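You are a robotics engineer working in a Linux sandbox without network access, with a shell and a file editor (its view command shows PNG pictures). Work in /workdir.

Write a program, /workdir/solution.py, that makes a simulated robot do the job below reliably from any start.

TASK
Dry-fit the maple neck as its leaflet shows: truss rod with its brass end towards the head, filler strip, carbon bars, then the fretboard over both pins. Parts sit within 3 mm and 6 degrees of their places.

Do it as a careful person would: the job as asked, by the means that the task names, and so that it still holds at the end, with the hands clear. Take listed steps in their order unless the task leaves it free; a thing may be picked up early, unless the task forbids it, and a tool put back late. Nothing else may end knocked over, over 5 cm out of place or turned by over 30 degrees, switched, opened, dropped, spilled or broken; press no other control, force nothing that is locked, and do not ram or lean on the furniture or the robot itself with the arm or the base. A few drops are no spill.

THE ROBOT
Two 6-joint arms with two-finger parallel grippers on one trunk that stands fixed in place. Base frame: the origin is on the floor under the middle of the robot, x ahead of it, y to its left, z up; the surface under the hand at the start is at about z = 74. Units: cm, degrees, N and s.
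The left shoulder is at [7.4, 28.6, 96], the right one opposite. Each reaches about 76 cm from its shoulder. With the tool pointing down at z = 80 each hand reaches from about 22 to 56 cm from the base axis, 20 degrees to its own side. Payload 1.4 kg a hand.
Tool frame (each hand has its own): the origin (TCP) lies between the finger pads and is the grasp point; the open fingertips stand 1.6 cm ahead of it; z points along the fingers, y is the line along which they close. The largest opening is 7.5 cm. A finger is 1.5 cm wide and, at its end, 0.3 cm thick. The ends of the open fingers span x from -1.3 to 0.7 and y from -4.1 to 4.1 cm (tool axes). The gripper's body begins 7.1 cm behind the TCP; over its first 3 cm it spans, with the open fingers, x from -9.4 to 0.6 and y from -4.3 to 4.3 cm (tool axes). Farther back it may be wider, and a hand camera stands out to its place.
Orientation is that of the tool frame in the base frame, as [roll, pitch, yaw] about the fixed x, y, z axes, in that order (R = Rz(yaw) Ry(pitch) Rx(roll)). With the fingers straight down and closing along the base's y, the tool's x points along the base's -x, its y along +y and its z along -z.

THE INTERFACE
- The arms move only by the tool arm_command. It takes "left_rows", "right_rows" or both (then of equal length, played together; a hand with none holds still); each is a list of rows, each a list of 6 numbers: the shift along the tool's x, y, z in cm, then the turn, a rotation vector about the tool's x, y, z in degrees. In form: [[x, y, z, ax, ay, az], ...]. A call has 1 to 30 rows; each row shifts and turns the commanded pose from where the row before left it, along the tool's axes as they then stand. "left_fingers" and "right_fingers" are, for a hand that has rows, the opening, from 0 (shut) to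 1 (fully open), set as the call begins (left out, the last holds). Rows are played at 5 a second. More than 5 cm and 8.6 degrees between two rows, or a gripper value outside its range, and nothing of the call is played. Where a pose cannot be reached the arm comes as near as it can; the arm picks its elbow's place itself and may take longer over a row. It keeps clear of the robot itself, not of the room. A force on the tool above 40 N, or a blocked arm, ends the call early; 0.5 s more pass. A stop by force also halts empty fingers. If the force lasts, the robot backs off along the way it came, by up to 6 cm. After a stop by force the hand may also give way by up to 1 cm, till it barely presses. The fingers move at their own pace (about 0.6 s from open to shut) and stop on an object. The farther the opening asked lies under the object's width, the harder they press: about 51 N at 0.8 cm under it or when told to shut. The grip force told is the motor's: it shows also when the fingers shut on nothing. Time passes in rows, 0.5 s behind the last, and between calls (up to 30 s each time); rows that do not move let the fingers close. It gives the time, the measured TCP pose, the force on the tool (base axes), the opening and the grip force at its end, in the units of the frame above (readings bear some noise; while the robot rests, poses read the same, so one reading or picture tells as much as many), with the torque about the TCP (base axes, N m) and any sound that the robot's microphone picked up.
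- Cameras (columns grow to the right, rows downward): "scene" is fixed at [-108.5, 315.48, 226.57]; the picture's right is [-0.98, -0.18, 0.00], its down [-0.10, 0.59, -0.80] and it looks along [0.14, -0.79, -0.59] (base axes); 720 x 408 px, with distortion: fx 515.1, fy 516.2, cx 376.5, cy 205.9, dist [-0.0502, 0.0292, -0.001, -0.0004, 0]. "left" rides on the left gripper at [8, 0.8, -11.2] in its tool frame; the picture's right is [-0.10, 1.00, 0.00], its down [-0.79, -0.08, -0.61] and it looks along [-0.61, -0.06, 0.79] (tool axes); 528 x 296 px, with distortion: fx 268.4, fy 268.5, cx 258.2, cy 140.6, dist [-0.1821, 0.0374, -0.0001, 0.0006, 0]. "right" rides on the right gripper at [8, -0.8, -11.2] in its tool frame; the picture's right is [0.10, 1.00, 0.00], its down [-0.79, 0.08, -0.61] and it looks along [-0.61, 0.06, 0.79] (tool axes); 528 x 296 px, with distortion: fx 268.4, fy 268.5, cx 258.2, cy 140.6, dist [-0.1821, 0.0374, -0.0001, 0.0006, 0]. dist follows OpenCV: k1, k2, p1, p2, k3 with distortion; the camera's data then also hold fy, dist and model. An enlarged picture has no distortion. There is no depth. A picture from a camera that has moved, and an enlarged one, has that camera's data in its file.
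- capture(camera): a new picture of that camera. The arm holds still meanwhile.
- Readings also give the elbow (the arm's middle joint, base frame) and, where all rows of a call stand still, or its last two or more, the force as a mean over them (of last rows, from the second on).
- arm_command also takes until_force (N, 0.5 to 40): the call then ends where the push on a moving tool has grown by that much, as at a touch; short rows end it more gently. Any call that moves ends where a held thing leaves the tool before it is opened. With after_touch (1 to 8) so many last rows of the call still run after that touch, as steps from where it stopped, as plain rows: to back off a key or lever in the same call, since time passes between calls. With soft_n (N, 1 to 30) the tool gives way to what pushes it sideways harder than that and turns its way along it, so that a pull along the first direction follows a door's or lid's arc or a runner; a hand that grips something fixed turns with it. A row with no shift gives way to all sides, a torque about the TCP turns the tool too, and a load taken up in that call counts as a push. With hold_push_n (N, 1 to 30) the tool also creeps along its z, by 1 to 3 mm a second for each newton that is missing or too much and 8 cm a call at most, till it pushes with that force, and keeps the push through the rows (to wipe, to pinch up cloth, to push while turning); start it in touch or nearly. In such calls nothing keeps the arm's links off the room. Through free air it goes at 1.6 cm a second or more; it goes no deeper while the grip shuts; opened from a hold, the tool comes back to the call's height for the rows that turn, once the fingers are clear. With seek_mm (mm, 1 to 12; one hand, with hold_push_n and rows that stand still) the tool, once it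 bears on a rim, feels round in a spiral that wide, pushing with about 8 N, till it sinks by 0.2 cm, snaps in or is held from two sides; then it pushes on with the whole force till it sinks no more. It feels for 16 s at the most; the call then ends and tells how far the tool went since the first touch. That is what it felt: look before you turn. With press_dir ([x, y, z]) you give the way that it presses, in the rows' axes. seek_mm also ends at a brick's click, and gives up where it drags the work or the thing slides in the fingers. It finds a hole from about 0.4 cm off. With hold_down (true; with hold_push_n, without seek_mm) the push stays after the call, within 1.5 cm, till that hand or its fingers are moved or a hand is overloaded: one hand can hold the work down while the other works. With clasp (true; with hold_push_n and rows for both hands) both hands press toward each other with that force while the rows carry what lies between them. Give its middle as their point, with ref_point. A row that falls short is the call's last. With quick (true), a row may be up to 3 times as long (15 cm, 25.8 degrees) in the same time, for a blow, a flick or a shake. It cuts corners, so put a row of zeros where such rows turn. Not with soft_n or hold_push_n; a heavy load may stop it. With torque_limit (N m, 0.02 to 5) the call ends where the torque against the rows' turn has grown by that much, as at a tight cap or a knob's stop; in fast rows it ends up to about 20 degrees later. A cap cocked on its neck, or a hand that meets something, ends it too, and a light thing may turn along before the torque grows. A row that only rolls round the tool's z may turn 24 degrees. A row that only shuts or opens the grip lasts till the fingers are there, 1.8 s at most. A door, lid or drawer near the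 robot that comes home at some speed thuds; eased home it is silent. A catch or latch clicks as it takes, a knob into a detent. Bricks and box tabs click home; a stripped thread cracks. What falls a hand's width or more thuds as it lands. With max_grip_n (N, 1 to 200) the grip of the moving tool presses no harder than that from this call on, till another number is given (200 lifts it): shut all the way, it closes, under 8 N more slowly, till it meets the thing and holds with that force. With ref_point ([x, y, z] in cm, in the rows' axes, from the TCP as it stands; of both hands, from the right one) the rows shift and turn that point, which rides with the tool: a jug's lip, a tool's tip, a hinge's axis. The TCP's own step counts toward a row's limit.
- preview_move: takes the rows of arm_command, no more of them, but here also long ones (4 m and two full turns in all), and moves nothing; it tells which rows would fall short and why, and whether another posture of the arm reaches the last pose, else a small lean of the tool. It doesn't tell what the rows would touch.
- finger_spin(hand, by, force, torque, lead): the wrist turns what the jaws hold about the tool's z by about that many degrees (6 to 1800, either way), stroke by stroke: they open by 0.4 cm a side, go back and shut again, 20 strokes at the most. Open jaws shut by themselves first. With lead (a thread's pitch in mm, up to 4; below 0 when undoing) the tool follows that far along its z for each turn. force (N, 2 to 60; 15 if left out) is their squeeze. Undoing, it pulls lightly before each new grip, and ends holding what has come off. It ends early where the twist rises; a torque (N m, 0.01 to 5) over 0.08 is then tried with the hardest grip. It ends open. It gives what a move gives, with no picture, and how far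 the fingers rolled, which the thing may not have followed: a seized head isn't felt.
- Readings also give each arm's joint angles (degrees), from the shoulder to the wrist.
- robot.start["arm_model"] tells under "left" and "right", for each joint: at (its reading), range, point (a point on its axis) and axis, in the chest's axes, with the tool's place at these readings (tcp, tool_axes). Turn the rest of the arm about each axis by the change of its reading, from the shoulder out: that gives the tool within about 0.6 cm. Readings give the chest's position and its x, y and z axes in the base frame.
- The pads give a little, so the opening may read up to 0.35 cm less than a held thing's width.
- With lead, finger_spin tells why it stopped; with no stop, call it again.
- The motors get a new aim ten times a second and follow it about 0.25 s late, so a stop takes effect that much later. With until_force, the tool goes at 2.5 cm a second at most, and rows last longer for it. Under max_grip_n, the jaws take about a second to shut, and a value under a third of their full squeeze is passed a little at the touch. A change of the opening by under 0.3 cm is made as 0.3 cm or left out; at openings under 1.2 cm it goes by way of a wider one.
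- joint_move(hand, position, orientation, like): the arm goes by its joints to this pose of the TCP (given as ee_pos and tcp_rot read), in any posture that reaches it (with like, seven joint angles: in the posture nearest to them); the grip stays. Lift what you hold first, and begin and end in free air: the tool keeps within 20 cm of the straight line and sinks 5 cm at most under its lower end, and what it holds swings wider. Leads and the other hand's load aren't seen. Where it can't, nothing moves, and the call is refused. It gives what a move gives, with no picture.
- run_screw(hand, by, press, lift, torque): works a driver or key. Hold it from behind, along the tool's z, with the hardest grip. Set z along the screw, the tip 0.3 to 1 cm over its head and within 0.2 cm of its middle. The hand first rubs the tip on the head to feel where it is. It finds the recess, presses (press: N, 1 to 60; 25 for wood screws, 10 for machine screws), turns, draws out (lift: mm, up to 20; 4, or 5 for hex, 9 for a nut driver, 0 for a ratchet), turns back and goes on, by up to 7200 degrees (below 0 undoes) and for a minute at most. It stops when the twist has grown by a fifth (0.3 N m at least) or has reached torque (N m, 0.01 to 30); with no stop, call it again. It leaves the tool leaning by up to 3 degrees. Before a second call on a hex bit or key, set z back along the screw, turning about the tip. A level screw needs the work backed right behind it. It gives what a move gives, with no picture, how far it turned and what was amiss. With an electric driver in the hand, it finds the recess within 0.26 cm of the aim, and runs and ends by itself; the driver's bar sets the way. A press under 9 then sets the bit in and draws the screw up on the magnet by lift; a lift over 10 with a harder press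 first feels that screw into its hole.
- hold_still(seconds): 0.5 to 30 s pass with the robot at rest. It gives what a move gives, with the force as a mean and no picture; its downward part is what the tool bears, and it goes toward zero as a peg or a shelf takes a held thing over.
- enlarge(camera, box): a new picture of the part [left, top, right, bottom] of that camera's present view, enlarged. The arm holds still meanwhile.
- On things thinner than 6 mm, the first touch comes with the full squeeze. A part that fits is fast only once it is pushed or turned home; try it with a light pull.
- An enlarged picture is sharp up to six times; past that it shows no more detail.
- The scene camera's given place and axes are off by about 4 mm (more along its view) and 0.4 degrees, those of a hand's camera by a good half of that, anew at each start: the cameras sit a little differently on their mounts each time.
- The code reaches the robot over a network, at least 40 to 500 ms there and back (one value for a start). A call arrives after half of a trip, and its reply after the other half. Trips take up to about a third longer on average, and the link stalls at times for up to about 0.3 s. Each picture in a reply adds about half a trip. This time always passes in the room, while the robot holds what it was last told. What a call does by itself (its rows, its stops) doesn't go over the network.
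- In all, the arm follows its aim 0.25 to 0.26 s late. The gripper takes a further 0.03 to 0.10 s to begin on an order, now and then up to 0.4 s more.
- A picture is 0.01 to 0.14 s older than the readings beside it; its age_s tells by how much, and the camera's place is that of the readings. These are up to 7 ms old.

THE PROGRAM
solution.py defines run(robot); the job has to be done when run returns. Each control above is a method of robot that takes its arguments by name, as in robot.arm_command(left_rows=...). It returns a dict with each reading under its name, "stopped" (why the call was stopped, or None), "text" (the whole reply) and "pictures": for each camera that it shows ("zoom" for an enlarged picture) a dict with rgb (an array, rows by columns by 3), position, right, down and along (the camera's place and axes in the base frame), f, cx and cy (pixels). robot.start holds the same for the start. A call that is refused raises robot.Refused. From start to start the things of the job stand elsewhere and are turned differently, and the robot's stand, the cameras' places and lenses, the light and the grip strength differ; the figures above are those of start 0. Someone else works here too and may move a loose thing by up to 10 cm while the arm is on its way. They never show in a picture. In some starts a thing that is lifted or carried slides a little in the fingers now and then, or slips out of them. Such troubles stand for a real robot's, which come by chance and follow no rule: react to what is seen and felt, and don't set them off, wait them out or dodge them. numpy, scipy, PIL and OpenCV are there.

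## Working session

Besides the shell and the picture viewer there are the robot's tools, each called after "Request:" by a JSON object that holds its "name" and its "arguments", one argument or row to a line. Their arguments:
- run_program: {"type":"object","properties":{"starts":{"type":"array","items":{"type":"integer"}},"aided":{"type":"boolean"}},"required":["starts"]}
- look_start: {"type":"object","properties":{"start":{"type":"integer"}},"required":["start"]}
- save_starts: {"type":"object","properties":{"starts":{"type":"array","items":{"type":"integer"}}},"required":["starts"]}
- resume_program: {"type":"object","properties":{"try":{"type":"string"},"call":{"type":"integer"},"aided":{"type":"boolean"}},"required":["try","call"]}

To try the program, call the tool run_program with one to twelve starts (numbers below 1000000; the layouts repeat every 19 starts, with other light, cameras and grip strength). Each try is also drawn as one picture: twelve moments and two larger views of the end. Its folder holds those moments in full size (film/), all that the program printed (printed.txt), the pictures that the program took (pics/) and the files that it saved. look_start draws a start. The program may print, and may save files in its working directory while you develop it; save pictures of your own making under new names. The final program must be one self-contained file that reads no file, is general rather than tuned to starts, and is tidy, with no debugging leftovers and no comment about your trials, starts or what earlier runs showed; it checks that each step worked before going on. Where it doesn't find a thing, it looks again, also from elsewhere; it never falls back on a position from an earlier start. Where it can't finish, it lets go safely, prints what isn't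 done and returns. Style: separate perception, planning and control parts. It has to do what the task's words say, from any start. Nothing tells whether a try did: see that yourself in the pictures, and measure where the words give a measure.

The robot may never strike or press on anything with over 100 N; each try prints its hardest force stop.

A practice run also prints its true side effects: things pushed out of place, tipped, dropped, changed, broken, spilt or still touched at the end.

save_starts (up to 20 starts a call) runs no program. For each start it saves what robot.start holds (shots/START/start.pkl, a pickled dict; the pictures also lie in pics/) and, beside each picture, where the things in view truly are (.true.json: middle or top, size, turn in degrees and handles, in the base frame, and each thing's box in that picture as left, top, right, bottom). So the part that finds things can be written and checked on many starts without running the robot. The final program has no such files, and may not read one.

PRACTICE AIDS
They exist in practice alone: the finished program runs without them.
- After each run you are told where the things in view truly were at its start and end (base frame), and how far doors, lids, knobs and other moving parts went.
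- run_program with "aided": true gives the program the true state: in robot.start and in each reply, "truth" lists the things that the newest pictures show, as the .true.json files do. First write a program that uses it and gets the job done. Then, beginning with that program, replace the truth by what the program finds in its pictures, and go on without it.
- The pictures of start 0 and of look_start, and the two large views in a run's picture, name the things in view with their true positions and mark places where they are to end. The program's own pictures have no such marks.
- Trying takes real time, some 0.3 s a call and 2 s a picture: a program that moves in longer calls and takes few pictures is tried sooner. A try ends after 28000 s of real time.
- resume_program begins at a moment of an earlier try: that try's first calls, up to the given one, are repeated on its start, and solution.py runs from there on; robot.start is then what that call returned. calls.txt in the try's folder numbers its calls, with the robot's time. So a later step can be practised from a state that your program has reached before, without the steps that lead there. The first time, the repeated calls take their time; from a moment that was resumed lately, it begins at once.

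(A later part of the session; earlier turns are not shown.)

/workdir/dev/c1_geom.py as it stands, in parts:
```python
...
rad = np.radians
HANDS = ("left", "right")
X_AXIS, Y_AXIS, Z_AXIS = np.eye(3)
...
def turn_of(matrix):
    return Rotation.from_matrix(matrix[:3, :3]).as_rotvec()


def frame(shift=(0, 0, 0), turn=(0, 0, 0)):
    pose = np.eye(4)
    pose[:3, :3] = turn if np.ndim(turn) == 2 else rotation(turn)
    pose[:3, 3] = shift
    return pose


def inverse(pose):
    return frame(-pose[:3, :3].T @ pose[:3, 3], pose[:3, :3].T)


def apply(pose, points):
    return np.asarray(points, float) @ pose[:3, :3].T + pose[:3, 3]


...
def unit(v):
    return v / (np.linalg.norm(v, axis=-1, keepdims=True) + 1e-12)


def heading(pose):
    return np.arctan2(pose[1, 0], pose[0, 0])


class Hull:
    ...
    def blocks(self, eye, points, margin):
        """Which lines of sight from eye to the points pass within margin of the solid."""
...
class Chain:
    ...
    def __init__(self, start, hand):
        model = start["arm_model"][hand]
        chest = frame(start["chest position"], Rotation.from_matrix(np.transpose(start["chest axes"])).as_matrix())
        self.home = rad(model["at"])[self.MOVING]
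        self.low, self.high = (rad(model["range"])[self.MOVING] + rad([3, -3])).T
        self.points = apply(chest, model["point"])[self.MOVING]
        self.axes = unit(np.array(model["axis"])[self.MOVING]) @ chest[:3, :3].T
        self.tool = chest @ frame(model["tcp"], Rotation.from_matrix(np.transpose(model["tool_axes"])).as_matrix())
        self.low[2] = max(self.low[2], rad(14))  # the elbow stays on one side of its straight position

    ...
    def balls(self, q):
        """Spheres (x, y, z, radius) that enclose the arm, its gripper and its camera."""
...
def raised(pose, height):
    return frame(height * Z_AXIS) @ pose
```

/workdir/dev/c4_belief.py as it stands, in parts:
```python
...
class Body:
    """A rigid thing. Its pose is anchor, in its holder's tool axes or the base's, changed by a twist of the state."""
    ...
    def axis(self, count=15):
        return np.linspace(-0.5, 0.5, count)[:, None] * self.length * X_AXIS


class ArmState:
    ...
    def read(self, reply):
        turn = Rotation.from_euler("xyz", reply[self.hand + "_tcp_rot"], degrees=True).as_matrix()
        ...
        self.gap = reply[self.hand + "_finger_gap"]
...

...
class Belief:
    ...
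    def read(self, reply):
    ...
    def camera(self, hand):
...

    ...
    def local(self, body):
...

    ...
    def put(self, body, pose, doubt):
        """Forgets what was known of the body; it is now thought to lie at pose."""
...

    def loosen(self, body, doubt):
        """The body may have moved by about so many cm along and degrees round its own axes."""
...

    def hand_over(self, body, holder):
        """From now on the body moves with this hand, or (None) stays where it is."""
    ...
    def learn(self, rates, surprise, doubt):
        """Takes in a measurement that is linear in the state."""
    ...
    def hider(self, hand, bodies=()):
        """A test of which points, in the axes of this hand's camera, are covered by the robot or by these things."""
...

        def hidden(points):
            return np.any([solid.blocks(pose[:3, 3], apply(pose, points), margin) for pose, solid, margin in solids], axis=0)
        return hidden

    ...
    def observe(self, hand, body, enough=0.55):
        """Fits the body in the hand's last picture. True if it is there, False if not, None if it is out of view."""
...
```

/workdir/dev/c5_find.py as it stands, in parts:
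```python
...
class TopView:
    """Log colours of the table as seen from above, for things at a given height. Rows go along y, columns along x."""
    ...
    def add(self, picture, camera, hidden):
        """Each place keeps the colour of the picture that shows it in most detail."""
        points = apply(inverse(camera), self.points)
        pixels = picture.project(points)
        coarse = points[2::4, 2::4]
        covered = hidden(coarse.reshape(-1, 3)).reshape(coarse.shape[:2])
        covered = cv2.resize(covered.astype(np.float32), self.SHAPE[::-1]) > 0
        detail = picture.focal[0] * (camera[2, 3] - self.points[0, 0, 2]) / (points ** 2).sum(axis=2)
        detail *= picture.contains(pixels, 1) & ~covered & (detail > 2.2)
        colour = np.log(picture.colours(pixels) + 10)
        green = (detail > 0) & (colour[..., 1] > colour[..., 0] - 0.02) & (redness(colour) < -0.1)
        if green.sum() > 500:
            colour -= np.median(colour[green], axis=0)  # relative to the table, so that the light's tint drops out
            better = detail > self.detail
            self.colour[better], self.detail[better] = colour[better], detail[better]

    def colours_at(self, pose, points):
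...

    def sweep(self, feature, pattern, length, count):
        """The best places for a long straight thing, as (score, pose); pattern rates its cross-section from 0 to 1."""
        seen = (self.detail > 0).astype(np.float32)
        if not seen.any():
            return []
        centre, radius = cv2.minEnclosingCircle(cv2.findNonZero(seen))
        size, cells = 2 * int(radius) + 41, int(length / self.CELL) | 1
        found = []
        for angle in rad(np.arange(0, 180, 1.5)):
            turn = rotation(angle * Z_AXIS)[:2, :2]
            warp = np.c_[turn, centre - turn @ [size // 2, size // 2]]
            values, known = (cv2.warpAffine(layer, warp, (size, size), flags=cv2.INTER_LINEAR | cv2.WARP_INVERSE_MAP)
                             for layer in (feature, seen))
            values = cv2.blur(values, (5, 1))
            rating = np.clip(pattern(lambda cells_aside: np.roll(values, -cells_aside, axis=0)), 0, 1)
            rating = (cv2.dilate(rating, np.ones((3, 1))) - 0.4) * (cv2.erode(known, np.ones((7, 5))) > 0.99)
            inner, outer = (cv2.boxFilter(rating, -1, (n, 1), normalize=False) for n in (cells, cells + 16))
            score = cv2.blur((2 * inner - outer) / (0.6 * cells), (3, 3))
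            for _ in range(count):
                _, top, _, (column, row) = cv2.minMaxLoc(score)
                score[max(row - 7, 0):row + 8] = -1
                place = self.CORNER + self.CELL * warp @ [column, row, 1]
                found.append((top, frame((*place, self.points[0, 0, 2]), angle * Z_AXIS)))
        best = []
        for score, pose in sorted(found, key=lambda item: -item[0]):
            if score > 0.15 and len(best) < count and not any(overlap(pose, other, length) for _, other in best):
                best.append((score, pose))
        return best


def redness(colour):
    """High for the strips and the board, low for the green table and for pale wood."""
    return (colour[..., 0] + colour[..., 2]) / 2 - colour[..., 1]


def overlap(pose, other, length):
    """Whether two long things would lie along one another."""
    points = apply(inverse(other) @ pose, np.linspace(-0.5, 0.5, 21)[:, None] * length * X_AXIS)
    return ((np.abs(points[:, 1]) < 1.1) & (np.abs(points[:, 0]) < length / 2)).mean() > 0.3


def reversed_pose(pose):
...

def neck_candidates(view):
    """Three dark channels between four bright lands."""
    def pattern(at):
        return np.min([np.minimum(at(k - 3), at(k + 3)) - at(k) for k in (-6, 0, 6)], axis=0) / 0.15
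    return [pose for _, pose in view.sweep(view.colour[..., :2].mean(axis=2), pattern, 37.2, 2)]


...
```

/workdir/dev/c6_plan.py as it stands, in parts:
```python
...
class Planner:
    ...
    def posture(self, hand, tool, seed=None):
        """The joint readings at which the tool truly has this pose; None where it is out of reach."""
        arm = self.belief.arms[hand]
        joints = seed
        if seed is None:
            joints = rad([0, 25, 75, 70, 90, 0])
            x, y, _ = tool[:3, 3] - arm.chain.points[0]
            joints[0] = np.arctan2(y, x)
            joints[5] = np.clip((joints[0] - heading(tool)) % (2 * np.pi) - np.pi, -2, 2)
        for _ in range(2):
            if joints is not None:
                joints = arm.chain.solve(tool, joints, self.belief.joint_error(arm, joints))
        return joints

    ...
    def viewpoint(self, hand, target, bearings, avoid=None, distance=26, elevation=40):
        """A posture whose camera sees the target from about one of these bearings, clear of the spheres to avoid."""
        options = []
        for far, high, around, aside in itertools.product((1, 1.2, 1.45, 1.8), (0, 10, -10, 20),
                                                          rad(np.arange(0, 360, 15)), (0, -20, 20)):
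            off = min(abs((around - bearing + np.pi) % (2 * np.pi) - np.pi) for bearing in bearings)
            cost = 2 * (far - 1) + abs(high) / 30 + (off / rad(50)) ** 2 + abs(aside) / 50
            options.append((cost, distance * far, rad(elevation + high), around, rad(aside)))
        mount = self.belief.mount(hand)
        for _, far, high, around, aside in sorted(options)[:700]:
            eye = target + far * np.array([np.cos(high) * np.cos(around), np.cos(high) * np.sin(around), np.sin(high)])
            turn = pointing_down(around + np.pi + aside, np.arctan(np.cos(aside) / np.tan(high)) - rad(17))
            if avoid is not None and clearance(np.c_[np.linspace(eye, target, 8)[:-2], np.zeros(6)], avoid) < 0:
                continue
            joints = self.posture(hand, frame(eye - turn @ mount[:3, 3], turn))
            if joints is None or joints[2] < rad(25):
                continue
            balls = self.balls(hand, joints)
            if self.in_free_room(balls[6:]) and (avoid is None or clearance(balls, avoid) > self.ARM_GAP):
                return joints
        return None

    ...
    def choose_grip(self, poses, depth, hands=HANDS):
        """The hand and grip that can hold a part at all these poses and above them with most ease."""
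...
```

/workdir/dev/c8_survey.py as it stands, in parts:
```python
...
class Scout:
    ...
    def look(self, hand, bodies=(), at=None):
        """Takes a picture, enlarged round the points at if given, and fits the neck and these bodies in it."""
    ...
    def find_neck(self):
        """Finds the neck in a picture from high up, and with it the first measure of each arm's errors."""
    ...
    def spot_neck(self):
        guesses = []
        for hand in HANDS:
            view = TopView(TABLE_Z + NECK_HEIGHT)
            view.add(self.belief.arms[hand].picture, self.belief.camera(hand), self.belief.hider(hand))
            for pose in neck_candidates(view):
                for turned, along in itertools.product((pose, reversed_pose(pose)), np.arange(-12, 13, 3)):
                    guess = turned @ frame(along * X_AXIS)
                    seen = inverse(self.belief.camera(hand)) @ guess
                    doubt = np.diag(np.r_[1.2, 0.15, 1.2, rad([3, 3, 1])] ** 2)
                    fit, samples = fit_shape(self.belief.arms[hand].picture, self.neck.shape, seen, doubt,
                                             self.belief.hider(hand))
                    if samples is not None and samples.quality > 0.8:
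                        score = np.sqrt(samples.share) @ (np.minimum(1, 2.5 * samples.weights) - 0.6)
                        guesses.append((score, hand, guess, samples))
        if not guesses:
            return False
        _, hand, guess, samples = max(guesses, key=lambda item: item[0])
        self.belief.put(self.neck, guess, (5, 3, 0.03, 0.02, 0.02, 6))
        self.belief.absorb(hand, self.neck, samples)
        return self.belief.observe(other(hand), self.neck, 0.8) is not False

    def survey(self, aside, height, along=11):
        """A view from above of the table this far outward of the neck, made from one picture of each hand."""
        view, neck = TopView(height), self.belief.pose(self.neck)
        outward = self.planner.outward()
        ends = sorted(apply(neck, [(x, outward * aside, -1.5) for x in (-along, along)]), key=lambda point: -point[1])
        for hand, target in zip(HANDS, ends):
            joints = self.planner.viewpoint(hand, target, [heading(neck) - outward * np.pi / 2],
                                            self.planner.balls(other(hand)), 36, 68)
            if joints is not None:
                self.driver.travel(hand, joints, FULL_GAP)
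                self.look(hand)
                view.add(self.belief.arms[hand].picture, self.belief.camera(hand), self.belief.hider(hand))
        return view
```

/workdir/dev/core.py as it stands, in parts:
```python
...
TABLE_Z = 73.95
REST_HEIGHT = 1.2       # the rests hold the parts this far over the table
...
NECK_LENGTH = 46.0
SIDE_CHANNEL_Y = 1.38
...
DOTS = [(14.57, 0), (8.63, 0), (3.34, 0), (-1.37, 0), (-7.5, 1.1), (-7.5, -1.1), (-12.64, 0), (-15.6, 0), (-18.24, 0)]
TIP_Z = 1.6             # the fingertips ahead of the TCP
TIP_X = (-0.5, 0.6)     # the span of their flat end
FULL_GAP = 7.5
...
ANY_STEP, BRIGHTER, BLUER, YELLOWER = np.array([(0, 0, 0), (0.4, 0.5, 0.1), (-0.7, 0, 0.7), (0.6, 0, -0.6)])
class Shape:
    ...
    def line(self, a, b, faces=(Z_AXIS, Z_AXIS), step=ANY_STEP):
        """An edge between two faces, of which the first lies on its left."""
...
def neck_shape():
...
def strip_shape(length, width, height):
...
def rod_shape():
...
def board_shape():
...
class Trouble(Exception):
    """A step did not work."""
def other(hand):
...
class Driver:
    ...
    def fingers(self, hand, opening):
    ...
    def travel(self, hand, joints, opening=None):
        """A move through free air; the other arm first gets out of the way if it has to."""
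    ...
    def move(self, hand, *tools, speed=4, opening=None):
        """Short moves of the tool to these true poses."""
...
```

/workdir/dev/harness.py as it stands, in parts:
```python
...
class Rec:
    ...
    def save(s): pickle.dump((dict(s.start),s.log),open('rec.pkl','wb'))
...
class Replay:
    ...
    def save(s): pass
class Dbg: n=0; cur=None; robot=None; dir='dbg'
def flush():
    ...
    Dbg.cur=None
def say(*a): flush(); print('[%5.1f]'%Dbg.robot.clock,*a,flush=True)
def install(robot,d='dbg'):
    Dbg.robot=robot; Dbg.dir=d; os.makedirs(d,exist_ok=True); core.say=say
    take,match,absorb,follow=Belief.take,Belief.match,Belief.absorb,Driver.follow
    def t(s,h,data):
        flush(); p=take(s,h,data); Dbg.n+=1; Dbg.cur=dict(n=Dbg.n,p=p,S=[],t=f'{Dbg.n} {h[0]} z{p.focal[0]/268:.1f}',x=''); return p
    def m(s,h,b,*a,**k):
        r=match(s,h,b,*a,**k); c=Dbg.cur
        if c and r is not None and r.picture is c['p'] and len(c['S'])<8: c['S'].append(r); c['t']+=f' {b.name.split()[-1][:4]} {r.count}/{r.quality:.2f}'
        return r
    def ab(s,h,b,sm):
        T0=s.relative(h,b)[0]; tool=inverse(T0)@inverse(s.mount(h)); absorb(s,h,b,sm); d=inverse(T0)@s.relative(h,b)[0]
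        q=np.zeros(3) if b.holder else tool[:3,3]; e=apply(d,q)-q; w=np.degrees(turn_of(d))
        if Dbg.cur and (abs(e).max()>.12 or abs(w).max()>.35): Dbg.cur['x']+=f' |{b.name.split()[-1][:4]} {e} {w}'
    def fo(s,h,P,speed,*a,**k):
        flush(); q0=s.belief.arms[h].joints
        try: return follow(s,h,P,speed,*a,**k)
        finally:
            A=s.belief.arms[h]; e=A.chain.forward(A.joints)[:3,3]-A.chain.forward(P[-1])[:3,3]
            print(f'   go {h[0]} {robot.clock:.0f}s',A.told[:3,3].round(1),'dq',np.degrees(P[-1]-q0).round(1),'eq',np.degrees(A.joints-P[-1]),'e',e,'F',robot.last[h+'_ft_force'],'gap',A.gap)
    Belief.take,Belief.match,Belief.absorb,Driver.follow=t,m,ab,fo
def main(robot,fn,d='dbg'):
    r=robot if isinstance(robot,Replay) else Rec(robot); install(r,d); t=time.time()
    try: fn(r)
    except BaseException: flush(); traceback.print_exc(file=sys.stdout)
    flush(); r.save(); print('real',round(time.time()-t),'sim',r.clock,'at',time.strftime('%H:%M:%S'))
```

View /workdir/v/a.png

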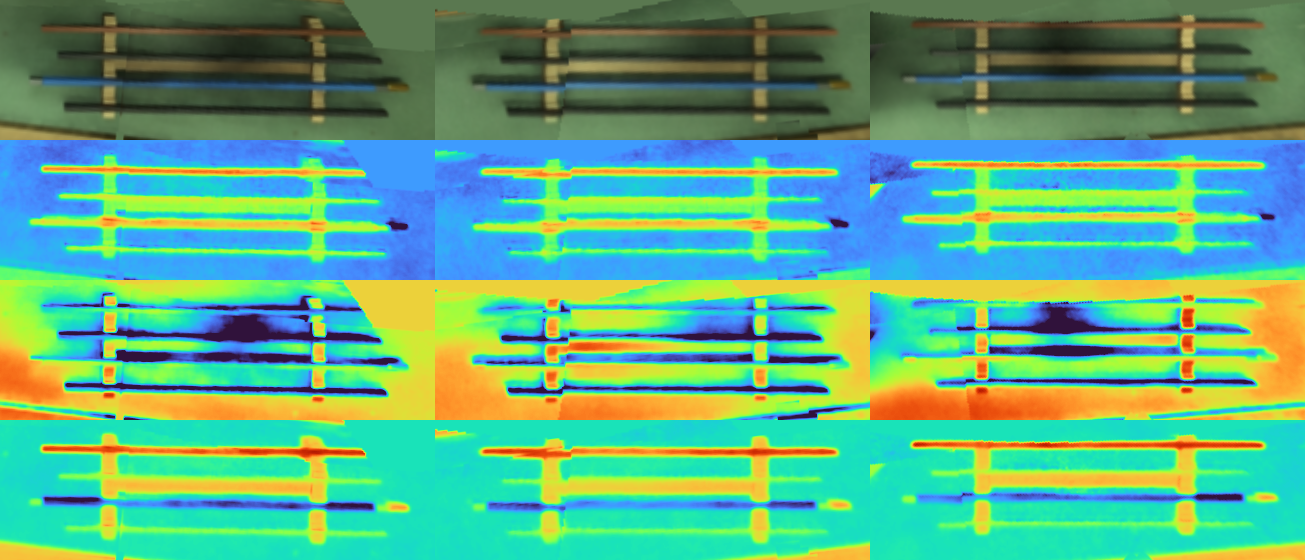

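```bash
cd /workdir; python3 - <<'E'
s=open('dev/c5_find.py').read()
s=s.replace("def sweep(self, feature, pattern, length, count):","def sweep(self, pattern, length, count):")
s=s.replace('''                             for layer in (feature, seen))
            values = cv2.blur(values, (5, 1))
            rating = np.clip(pattern(lambda cells_aside: np.roll(values, -cells_aside, axis=0)), 0, 1)
''','''                             for layer in (self.colour, seen))
            rating = np.clip(pattern(*cv2.split(cv2.blur(values, (5, 1)))), 0, 1)
''')
s=s.replace("(detail > 2.2)","(detail > 2.6)").replace("(redness(colour) < -0.1)","(colour @ [0.5, -1, 0.5] < -0.1)")
a=s.index('def redness'); b=s.index('def overlap'); s=s[:a]+s[b:]
a=s.index('def neck_candidates')
s=s[:a]+'''def aside(layer, cells):
    return np.roll(layer, cells, axis=0)


def ridge(layer, cells=5):
    return layer - np.maximum(aside(layer, cells), aside(layer, -cells))


def neck_pattern(red, green, blue):
    """Three dark channels between four bright lands."""
    groove = ridge(-(red + green) / 2, 3)
    return np.minimum(groove, np.minimum(aside(groove, 6), aside(groove, -6))) / 0.15


def rod_pattern(red, green, blue):
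    return np.minimum(ridge(blue - red), blue - red - 0.15) / 0.25


def filler_pattern(red, green, blue):
    return np.minimum(ridge(red - green), red - green - 0.25) / 0.2


def bar_pattern(red, green, blue):
    """Black, or grey where it mirrors the light, and not the shaded side of something coloured."""
    colour = cv2.dilate(np.maximum(red - green - 0.5, blue - red - 0.45), np.ones((5, 1)))
    return np.minimum(np.maximum(ridge(-green) / 0.25, ridge(blue - green) / 0.09), -colour / 0.08)


def board_pattern(red, green, blue):
    tint = (red + blue) / 2 - green
    inside = np.minimum(aside(tint, 8), aside(tint, -8))
    return np.minimum(inside - np.maximum(aside(tint, 16), aside(tint, -16)) + 0.04, inside - 0.12) / 0.12


def candidates(view, kind):
    """The poses at which a thing of this kind may lie, the likeliest first."""
    pattern, length, count, least = {
        "neck": (neck_pattern, 37.2, 2, 0.15), "rod": (rod_pattern, 38.1, 2, 0.4), "filler": (filler_pattern, 40.6, 3, 0.4),
        "bar": (bar_pattern, 37.0, 5, 0.4), "board": (board_pattern, NECK_LENGTH, 1, 0.35)}[kind]
    poses = [pose for score, pose in view.sweep(pattern, length, count) if score > least]
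    patch = np.array([(x, y, 0) for x in (-0.3, 0, 0.3) for y in (-0.3, 0, 0.3)])

    def brass(pose):
        return np.sort(view.colours_at(pose, 2 * patch + 21.7 * X_AXIS) @ YELLOWER)[-3:].mean()

    def dots(pose):
        return np.mean([view.colours_at(pose, patch + (*dot, 0))[:, 2].max() for dot in DOTS])

    if kind == "rod":  # the blue sleeve lies off the rod's middle, away from the brass end
        return [max(pose, reversed_pose(pose), key=brass) @ frame(1.1 * X_AXIS) for pose in poses]
    if kind == "board":
        return [max(pose, reversed_pose(pose), key=dots) for pose in poses]
    return poses
'''
open('dev/c5_find.py','w').write(s)

s=open('dev/c4_belief.py').read()
s=s.replace('''        def hidden(points):
            return np.any([solid.blocks(pose[:3, 3], apply(pose, points), margin) for pose, solid, margin in solids], axis=0)
''','''        balls = np.concatenate([arm.chain.balls(arm.joints)[:12 if arm.hand == hand else 17] for arm in self.arms.values()])
        centres = apply(inverse(camera), balls[:, :3])

        def hidden(points):
            nearest = np.clip(unit(points) @ centres.T, 0, np.linalg.norm(points, axis=1, keepdims=True))
            by_arms = ((centres ** 2).sum(axis=1) - 2 * nearest * (unit(points) @ centres.T) + nearest ** 2 < balls[:, 3] ** 2)
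            by_solids = [solid.blocks(pose[:3, 3], apply(pose, points), margin) for pose, solid, margin in solids]
            return by_arms.any(axis=1) | np.any(by_solids, axis=0)
''')
open('dev/c4_belief.py','w').write(s)

s=open('dev/c6_plan.py').read()
s=s.replace('''itertools.product((1, 1.2, 1.45, 1.8), (0, 10, -10, 20),
                                                          rad(np.arange(0, 360, 15)), (0, -20, 20)):''','''itertools.product((1, 1.2, 1.45, 1.8), (0, 10, -10, 20, -20, -30),
                                                          rad(np.arange(0, 360, 15)), (0, -20, 20)):''')
s=s.replace('''            options.append((cost,''','''            if 24 < elevation + high < 80:
                options.append((cost,''')
s=s.replace("sorted(options)[:700]","sorted(options)")
s=s.replace('''        joints = seed
        if seed is None:''','''        joints = seed
        if np.linalg.norm(apply(tool, arm.chain.wrist) - arm.chain.points[1]) > arm.chain.reach + 1.5:
            return None
        if seed is None:''')
open('dev/c6_plan.py','w').write(s)
s=open('dev/c1_geom.py').read()
s=s.replace('''        self.low[2] = max''','''        self.wrist = apply(inverse(self.tool), self.points[4])
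        self.reach = np.linalg.norm(np.diff(self.points[1:5], axis=0), axis=1).sum()
        self.low[2] = max''')
open('dev/c1_geom.py','w').write(s)

s=open('dev/c8_survey.py').read()
s=s.replace("neck_candidates(view)",'candidates(view, "neck")')
a=s.index('    def survey')
s=s[:a]+'''    def survey(self, outward, turn=0.0):
        """A view from above of the table this far outward of the neck, from two places."""
        view, neck = TopView(TABLE_Z + REST_HEIGHT + 0.6), self.belief.pose(self.neck)
        sign = self.planner.outward()
        targets = sorted(apply(neck, [(x, sign * outward, -1.5) for x in (-8, 14)]), key=lambda point: -point[1])
        for first, target in zip(HANDS, targets):
            for hand in (first, other(first)):
                joints = self.planner.viewpoint(hand, target, [heading(neck) - sign * np.pi / 2 + turn],
                                                self.planner.balls(other(hand)), 34, 66)
                if joints is not None:
                    self.driver.travel(hand, joints, FULL_GAP)
                    self.look(hand)
                    view.add(self.belief.arms[hand].picture, self.belief.camera(hand), self.belief.hider(hand))
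                    break
        return view

    def identify(self, view, part):
        """Takes the first candidate in the view that is no other part and that the last pictures bear out."""
        neck = self.belief.pose(self.neck)
        taken = [self.belief.pose(body) for body in self.belief.bodies if body is not part and body.anchor is not None]
        for pose in candidates(view, part.kind):
            if any(overlap(pose, pose_taken, part.length) for pose_taken in taken):
                continue
            if part.kind in ("bar", "filler") and pose[:3, 0] @ neck[:3, 0] < 0:
                pose = reversed_pose(pose)
            pose[2, 3] = TABLE_Z + REST_HEIGHT + part.height
            self.belief.put(part, pose, (0.6, 0.3, 0.03, 0.5, 0.05, 1.0))
            verdicts = [self.belief.observe(hand, part, 0.6) for hand in HANDS]
            if any(verdicts):
                return True
        part.anchor = None
        return False

    def find(self, part, company=()):
        """Looks for the part, and for the others that should lie near it, from several places if need be."""
        usual = 11 if part.kind == "board" else -16
        for outward, turn in ((usual, 0), (usual + 6, 25), (usual - 6, -25), (0, 0)):
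            view = self.survey(outward, rad(turn))
            found = [body for body in (part, *company) if self.identify(view, body)]
            if part in found:
                return
        raise Trouble(f"the {part.name} was not found")
'''
open('dev/c8_survey.py','w').write(s)

s=open('dev/harness.py').read()
s=s.replace("def say(*a): flush(); print('[%5.1f]'%Dbg.robot.clock,*a,flush=True)","def say(*a): flush(); print('[%5.1f]'%Dbg.robot.clock,*a,flush=True)\ndef tell(*a): say(*a); print('[%5.1f]'%Dbg.robot.clock,*a,file=Dbg.out)")
s=s.replace("core.say=say","core.say=say; core.tell=tell")
s=s.replace("install(r,d); t=time.time()","install(r,d); t=time.time(); Dbg.out=sys.stdout\n    if not isinstance(robot,Replay): sys.stdout=open('log.txt','w')")
s=s.replace("flush(); traceback.print_exc(file=sys.stdout)","tell(traceback.format_exc()[-700:])")
s=s.replace("flush(); r.save(); print(","flush(); r.save(); sys.stdout.flush(); sys.stdout=Dbg.out; print(")
open('dev/harness.py','w').write(s)
E
cat > dev/c9_job.py <<'E'


# ======================================================================================
# The job
# ======================================================================================

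class Fitter:
    def __init__(self, robot):
        self.neck = Body("neck", neck_shape())
        self.rod = Body("truss rod", rod_shape(), (43.3, 0.6, 1.0), "rod")
        self.filler = Body("filler strip", strip_shape(40.6, 0.6, 0.6), (40.6, 0.6, 0.6), "filler")
        self.bars = [Body(f"{nth} carbon bar", strip_shape(37, 0.5, 1.0), (37, 0.5, 1.0), "bar") for nth in ("first", "second")]
        self.board = Body("fretboard", board_shape(), (NECK_LENGTH, 5.25, 0.6), "board")
        self.strips = [self.rod, self.filler, *self.bars]
        self.belief = Belief(robot.start, [self.neck, *self.strips, self.board])
        self.planner = Planner(self.belief, self.neck)
        self.driver = Driver(robot, self.belief, self.planner)
        self.scout = Scout(self.belief, self.planner, self.driver, self.neck)

    def near_end(self, hand, pose, part):
        """The sign of the part's x at the end that this hand can watch best."""
        shoulder = self.belief.arms[hand].chain.points[0]
        return np.sign(apply(inverse(pose), shoulder + 20 * X_AXIS)[0])

    def post_watcher(self, hand, part, pose, postures):
        """Puts the other hand where it sees one end of the part at this pose, out of this hand's way."""
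        watcher = other(hand)
        end = self.near_end(watcher, pose, part)
        avoid = np.concatenate([self.planner.balls(hand, joints) for joints in postures])
        outward = heading(pose) + (end < 0) * np.pi
        joints = self.planner.viewpoint(watcher, apply(pose, end * (part.length / 2 - 4) * X_AXIS),
                                        [outward + rad(70), outward - rad(70)], avoid)
        if joints is None:
            raise Trouble("there is no place to watch from")
        self.driver.travel(watcher, joints, FULL_GAP)
        return end

    def watch(self, hand, part, end, span):
        points = [(end * (part.length / 2 - x), y, 0) for x in (-1.5, span) for y in (-3, 3)]
        points = np.concatenate([np.linspace(a, b, 8) for a, b in zip(points[:2], points[2:])])
        return self.scout.look(other(hand), [part], apply(self.belief.pose(part), points))[part]

    def peek(self, hand, part):
        tool, pose = self.belief.tool(hand), self.belief.pose(part)
        toward_camera = np.sign(tool[:3, 0] @ pose[:3, 0])
        points = [(toward_camera * x, y, 0) for x in (0, 2, 4, 5.5) for y in (-3.6, 3.6)]
        return self.scout.look(hand, [part], apply(pose, points))[part]

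    def pick(self, part, hand, grip):
        belief, driver = self.belief, self.driver

        def target(height):
            return raised(belief.pose(part) @ grip, height)

        def miss():
            return apply(inverse(belief.pose(part)), apply(belief.tool(hand), TIP_Z * Z_AXIS)) - apply(grip, TIP_Z * Z_AXIS)

        over = self.planner.posture(hand, target(6))
        end = self.post_watcher(hand, part, belief.pose(part), [over, self.planner.posture(hand, target(0), over)])
        driver.travel(hand, over, FULL_GAP)
        belief.loosen(part, (0.3, 0.1, 0.02, 0.3, 0.03, 0.3))
        say('see', self.scout.look(other(hand), [part])[part], self.watch(hand, part, end, 6), self.scout.look(hand, [part])[part])
        driver.move(hand, target(1.5), opening=2.4)
        self.peek(hand, part)
        for attempt in range(5):
            driver.move(hand, target(0), speed=2)
            self.peek(hand, part)
            say('grasp miss', miss())
            if (np.abs(miss()) < (0.4, 0.15, 0.1)).all():
                break
        driver.fingers(hand, 0)
        say('gap', belief.arms[hand].gap)
        self.take_hold(part, hand)
        self.peek(hand, part)
        driver.move(hand, raised(belief.tool(hand), 6))
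        say('see', self.peek(hand, part), self.scout.look(other(hand), [part])[part], self.watch(hand, part, end, 6))
        d = belief.local(part) @ grip
        tell(part.name, 'in hand', (inverse(belief.local(part)) @ inverse(grip))[:3, 3], np.degrees(turn_of(d)))

    def take_hold(self, part, hand):
        """The part now rides with the hand, squared up between the pads."""
        belief = self.belief
        belief.hand_over(part, hand)
        belief.loosen(part, (0.08, 0.3, 0.06, 4, 0.3, 2))
        closing = belief.local(part)[1]  # the tool's y in the part's axes, and the part's offset along it
        side = np.sign(closing[1])
        rates = np.zeros((3, len(belief.state)))
        rates[:, part.slot] = np.eye(6)[[1, 3, 5]]
        belief.learn(rates, side * np.array([-closing[3], closing[2], -closing[0]]), (0.03, rad(1.0), rad(0.3)))

    def slanted(self, part, seat, slide, heel, middle):
        """The part's pose with its underside at (sideways, up) from the seat's line at its heel end and at its middle."""
        a, b = np.array([seat[0] + slide - part.length / 2, *heel]), np.array([seat[0] + slide, *middle])
        along = unit(b - a)
        across = unit(np.cross(Z_AXIS, along))
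        pose = frame(b + seat[1] * Y_AXIS, np.transpose([along, across, np.cross(along, across)]))
        return self.belief.pose(self.neck) @ pose @ frame(part.height * Z_AXIS)

    def standing(self, part, seat):
        """Where the underside lies at the heel end, the middle and the head end, relative to the seat's line."""
        pose = inverse(self.belief.pose(self.neck)) @ self.belief.pose(part)
        return apply(pose, part.axis(3) - part.height * Z_AXIS) - part.axis(3) - (*seat, 0)

    def insert(self, part, hand, seat):
        belief, driver = self.belief, self.driver

        def tool(*where):
            return self.slanted(part, seat, *where) @ inverse(belief.local(part))

        def measure(tag):
            seen = self.peek(hand, part), self.watch(hand, part, end, 14)
            tell(tag, seen, self.standing(part, seat).ravel())

        hover = (0.35, (0, 0.5), (0, 1.2))
        over = self.planner.posture(hand, raised(tool(*hover), 3))
        end = self.post_watcher(hand, part, self.slanted(part, seat, *hover),
                                [belief.arms[hand].joints, over, self.planner.posture(hand, tool(*hover), over)])
        self.scout.look(other(hand))
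        driver.travel(hand, over)
        self.scout.look(hand, [part])
        driver.move(hand, tool(*hover))
        measure('hover')
        driver.move(hand, tool(*hover), speed=2)
        measure('hover')
        driver.move(hand, tool(0.35, (0, -0.35), (0, 0.5)), speed=2)
        belief.loosen(part, (0.05, 0.01, 0.03, 0.3, 0.4, 0.1))
        measure('press')
        driver.move(hand, *[tool(0.35, (y, -0.35), (0, 0.5)) for y in (0.35, -0.35, 0.2, -0.1, 0)], speed=1.5)
        belief.loosen(part, (0.05, 0.01, 0.03, 0.3, 0.4, 0.1))
        measure('swept')
        slide = 0 if part is self.filler else -0.2
        driver.move(hand, tool(slide, (0, -0.4), (0, 0.4)), speed=1.5)
        belief.loosen(part, (0.1, 0.01, 0.03, 0.3, 0.3, 0.1))
        measure('slid')
        tips = apply(inverse(belief.local(part)), [(x, 0, TIP_Z) for x in TIP_X])[:, 2].min()
        deepest = -(part.height + tips) + 0.03
        steps = zip((0.15, -0.15, 0.12, -0.1, 0.06, 0), np.linspace(0.15, deepest, 6))
        driver.move(hand, *[tool(slide, (0, min(-0.4, z)), (y, z)) for y, z in steps], speed=1.5)
        belief.loosen(part, (0.1, 0.01, 0.08, 0.3, 0.4, 0.1))
        measure('down %.2f' % deepest)
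        belief.hand_over(part, None)
        driver.fingers(hand, 2.0)
        part.fitted = True
        driver.move(hand, raised(belief.tool(hand), 6))
        driver.fingers(hand, FULL_GAP)
        self.scout.look(hand)
        self.watch(hand, part, end, 8)
        self.watch(hand, part, -end, 8)

    def fit_strip(self, part, seat):
        if part.anchor is None:
            self.scout.find(part, [strip for strip in self.strips if strip.anchor is None and strip is not part])
        depth = 0.3 if part is self.filler else 0.45
        hand, grip = self.planner.choose_grip([self.belief.pose(part), self.slanted(part, seat, 0, (0, 0), (0, 0))], depth)
        tell(part.name, hand, self.belief.pose(part)[:3, 3], 'grip', grip[:3, 0])
        self.pick(part, hand, grip)
        self.insert(part, hand, seat)
E
python3 dev/build.py
cat > solution.py <<'E'
import sys; sys.path.insert(0,'/workdir/dev')
from harness import *
def job(robot):
    f=Fitter(robot); f.scout.find_neck()
    f.fit_strip(f.rod,(1.2,0)); f.fit_strip(f.filler,(-0.05,0)); f.fit_strip(f.bars[0],(0,SIDE_CHANNEL_Y))
def run(robot): main(robot,job)
if __name__=='__main__': main(Replay(sys.argv[1]+'/rec.pkl'),job,'/workdir/v/dbg')
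E
python3 solution.py runs/008_start0 | tail -8
```

```text
  File "/workdir/dev/core.py", line 941, in play
    reply = self.robot.arm_command(**{hand + "_rows": rows}, **options)
  File "/workdir/dev/harness.py", line 29, in f
    if m!=n: raise SystemExit(f'replay diverged at {s.i}: {m} vs {n}')
             ^^^^^^^^^^^^^^^^^^^^^^^^^^^^^^^^^^^^^^^^^^^^^^^^^^^^^^^^^
SystemExit: replay diverged at 12: capture vs arm_command

real 22 sim 18.3 at 00:41:12
```

```bash
cd /workdir && ls && wc -l dev/c*.py && cat solution.py && cat dev/harness.py && cat dev/build.py
```

```text
dev
mont.py
montage.py
pics
runs
shots
solution.py
start0
v
   167 dev/c1_geom.py
   137 dev/c2_models.py
   161 dev/c3_vision.py
   210 dev/c4_belief.py
   131 dev/c5_find.py
   102 dev/c6_plan.py
   103 dev/c7_control.py
   104 dev/c8_survey.py
   157 dev/c9_job.py
  1272 dev/core.py
  2544 total
import sys; sys.path.insert(0,'/workdir/dev')
from harness import *
def job(robot):
    f=Fitter(robot); f.scout.find_neck()
    f.fit_strip(f.rod,(1.2,0)); f.fit_strip(f.filler,(-0.05,0)); f.fit_strip(f.bars[0],(0,SIDE_CHANNEL_Y))
def run(robot): main(robot,job)
if __name__=='__main__': main(Replay(sys.argv[1]+'/rec.pkl'),job,'/workdir/v/dbg')
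import pickle,time,os,sys,traceback
import numpy as np, cv2
import core
from core import *
from dbg import *
np.set_printoptions(suppress=True,linewidth=170,precision=2)
class Rec:
    def __init__(s,robot): s.r=robot; s.start=robot.start; s.Refused=robot.Refused; s.log=[]; s.clock=0
    def __getattr__(s,n):
        def f(**k):
            r=getattr(s.r,n)(**k); s.clock=r.get('clock',s.clock); e=dict(r)
            if 'pictures' in e: e['pictures']={c:{**p,'rgb':cv2.imencode('.png',np.asarray(p['rgb']))[1]} for c,p in e['pictures'].items()}
            s.log.append((n,k,e)); s.last=r
            if r.get('sound') or (n=='arm_command' and any(w in r['text'] for w in('sound','short','thud'))): print('   TEXT',r['text'][:160].replace('\n',' '))
            return r
        return f
    def save(s): pickle.dump((dict(s.start),s.log),open('rec.pkl','wb'))
def load(path):
    st,log=pickle.load(open(path,'rb'))
    for n,k,e in log:
        for p in e.get('pictures',{}).values(): p['rgb']=cv2.imdecode(p['rgb'],1)
    return st,log
class Replay:
    def __init__(s,path): s.start,s.log=load(path); s.i=0; s.Refused=ValueError; s.clock=0
    def __getattr__(s,n):
        def f(**k):
            if s.i>=len(s.log): raise SystemExit('replay over')
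            m,kk,e=s.log[s.i]; s.i+=1
            if m!=n: raise SystemExit(f'replay diverged at {s.i}: {m} vs {n}')
            s.clock=e.get('clock',s.clock); s.last=e; return e
        return f
    def save(s): pass
class Dbg: n=0; cur=None; robot=None; dir='dbg'
def flush():
    c=Dbg.cur
    if c: cv2.imwrite(f'{Dbg.dir}/{c["n"]:03d}.jpg',overlay(c['p'],c['S'],1,c['t'])); print('   pic',c['t']+c['x'])
    Dbg.cur=None
def say(*a): flush(); print('[%5.1f]'%Dbg.robot.clock,*a,flush=True)
def tell(*a): say(*a); print('[%5.1f]'%Dbg.robot.clock,*a,file=Dbg.out)
def install(robot,d='dbg'):
    Dbg.robot=robot; Dbg.dir=d; os.makedirs(d,exist_ok=True); core.say=say; core.tell=tell
    take,match,absorb,follow=Belief.take,Belief.match,Belief.absorb,Driver.follow
    def t(s,h,data):
        flush(); p=take(s,h,data); Dbg.n+=1; Dbg.cur=dict(n=Dbg.n,p=p,S=[],t=f'{Dbg.n} {h[0]} z{p.focal[0]/268:.1f}',x=''); return p
    def m(s,h,b,*a,**k):
        r=match(s,h,b,*a,**k); c=Dbg.cur
        if c and r is not None and r.picture is c['p'] and len(c['S'])<8: c['S'].append(r); c['t']+=f' {b.name.split()[-1][:4]} {r.count}/{r.quality:.2f}'
        return r
    def ab(s,h,b,sm):
        T0=s.relative(h,b)[0]; tool=inverse(T0)@inverse(s.mount(h)); absorb(s,h,b,sm); d=inverse(T0)@s.relative(h,b)[0]
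        q=np.zeros(3) if b.holder else tool[:3,3]; e=apply(d,q)-q; w=np.degrees(turn_of(d))
        if Dbg.cur and (abs(e).max()>.12 or abs(w).max()>.35): Dbg.cur['x']+=f' |{b.name.split()[-1][:4]} {e} {w}'
    def fo(s,h,P,speed,*a,**k):
        flush(); q0=s.belief.arms[h].joints
        try: return follow(s,h,P,speed,*a,**k)
        finally:
            A=s.belief.arms[h]; e=A.chain.forward(A.joints)[:3,3]-A.chain.forward(P[-1])[:3,3]
            print(f'   go {h[0]} {robot.clock:.0f}s',A.told[:3,3].round(1),'dq',np.degrees(P[-1]-q0).round(1),'eq',np.degrees(A.joints-P[-1]),'e',e,'F',robot.last[h+'_ft_force'],'gap',A.gap)
    Belief.take,Belief.match,Belief.absorb,Driver.follow=t,m,ab,fo
def main(robot,fn,d='dbg'):
    r=robot if isinstance(robot,Replay) else Rec(robot); install(r,d); t=time.time(); Dbg.out=sys.stdout
    if not isinstance(robot,Replay): sys.stdout=open('log.txt','w')
    try: fn(r)
    except BaseException: tell(traceback.format_exc()[-700:])
    flush(); r.save(); sys.stdout.flush(); sys.stdout=Dbg.out; print('real',round(time.time()-t),'sim',r.clock,'at',time.strftime('%H:%M:%S'))
import glob,sys
src=''.join(open(f).read() for f in sorted(glob.glob('/workdir/dev/c[0-9]*_*.py')))
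open('/workdir/dev/core.py','w').write(src)
```

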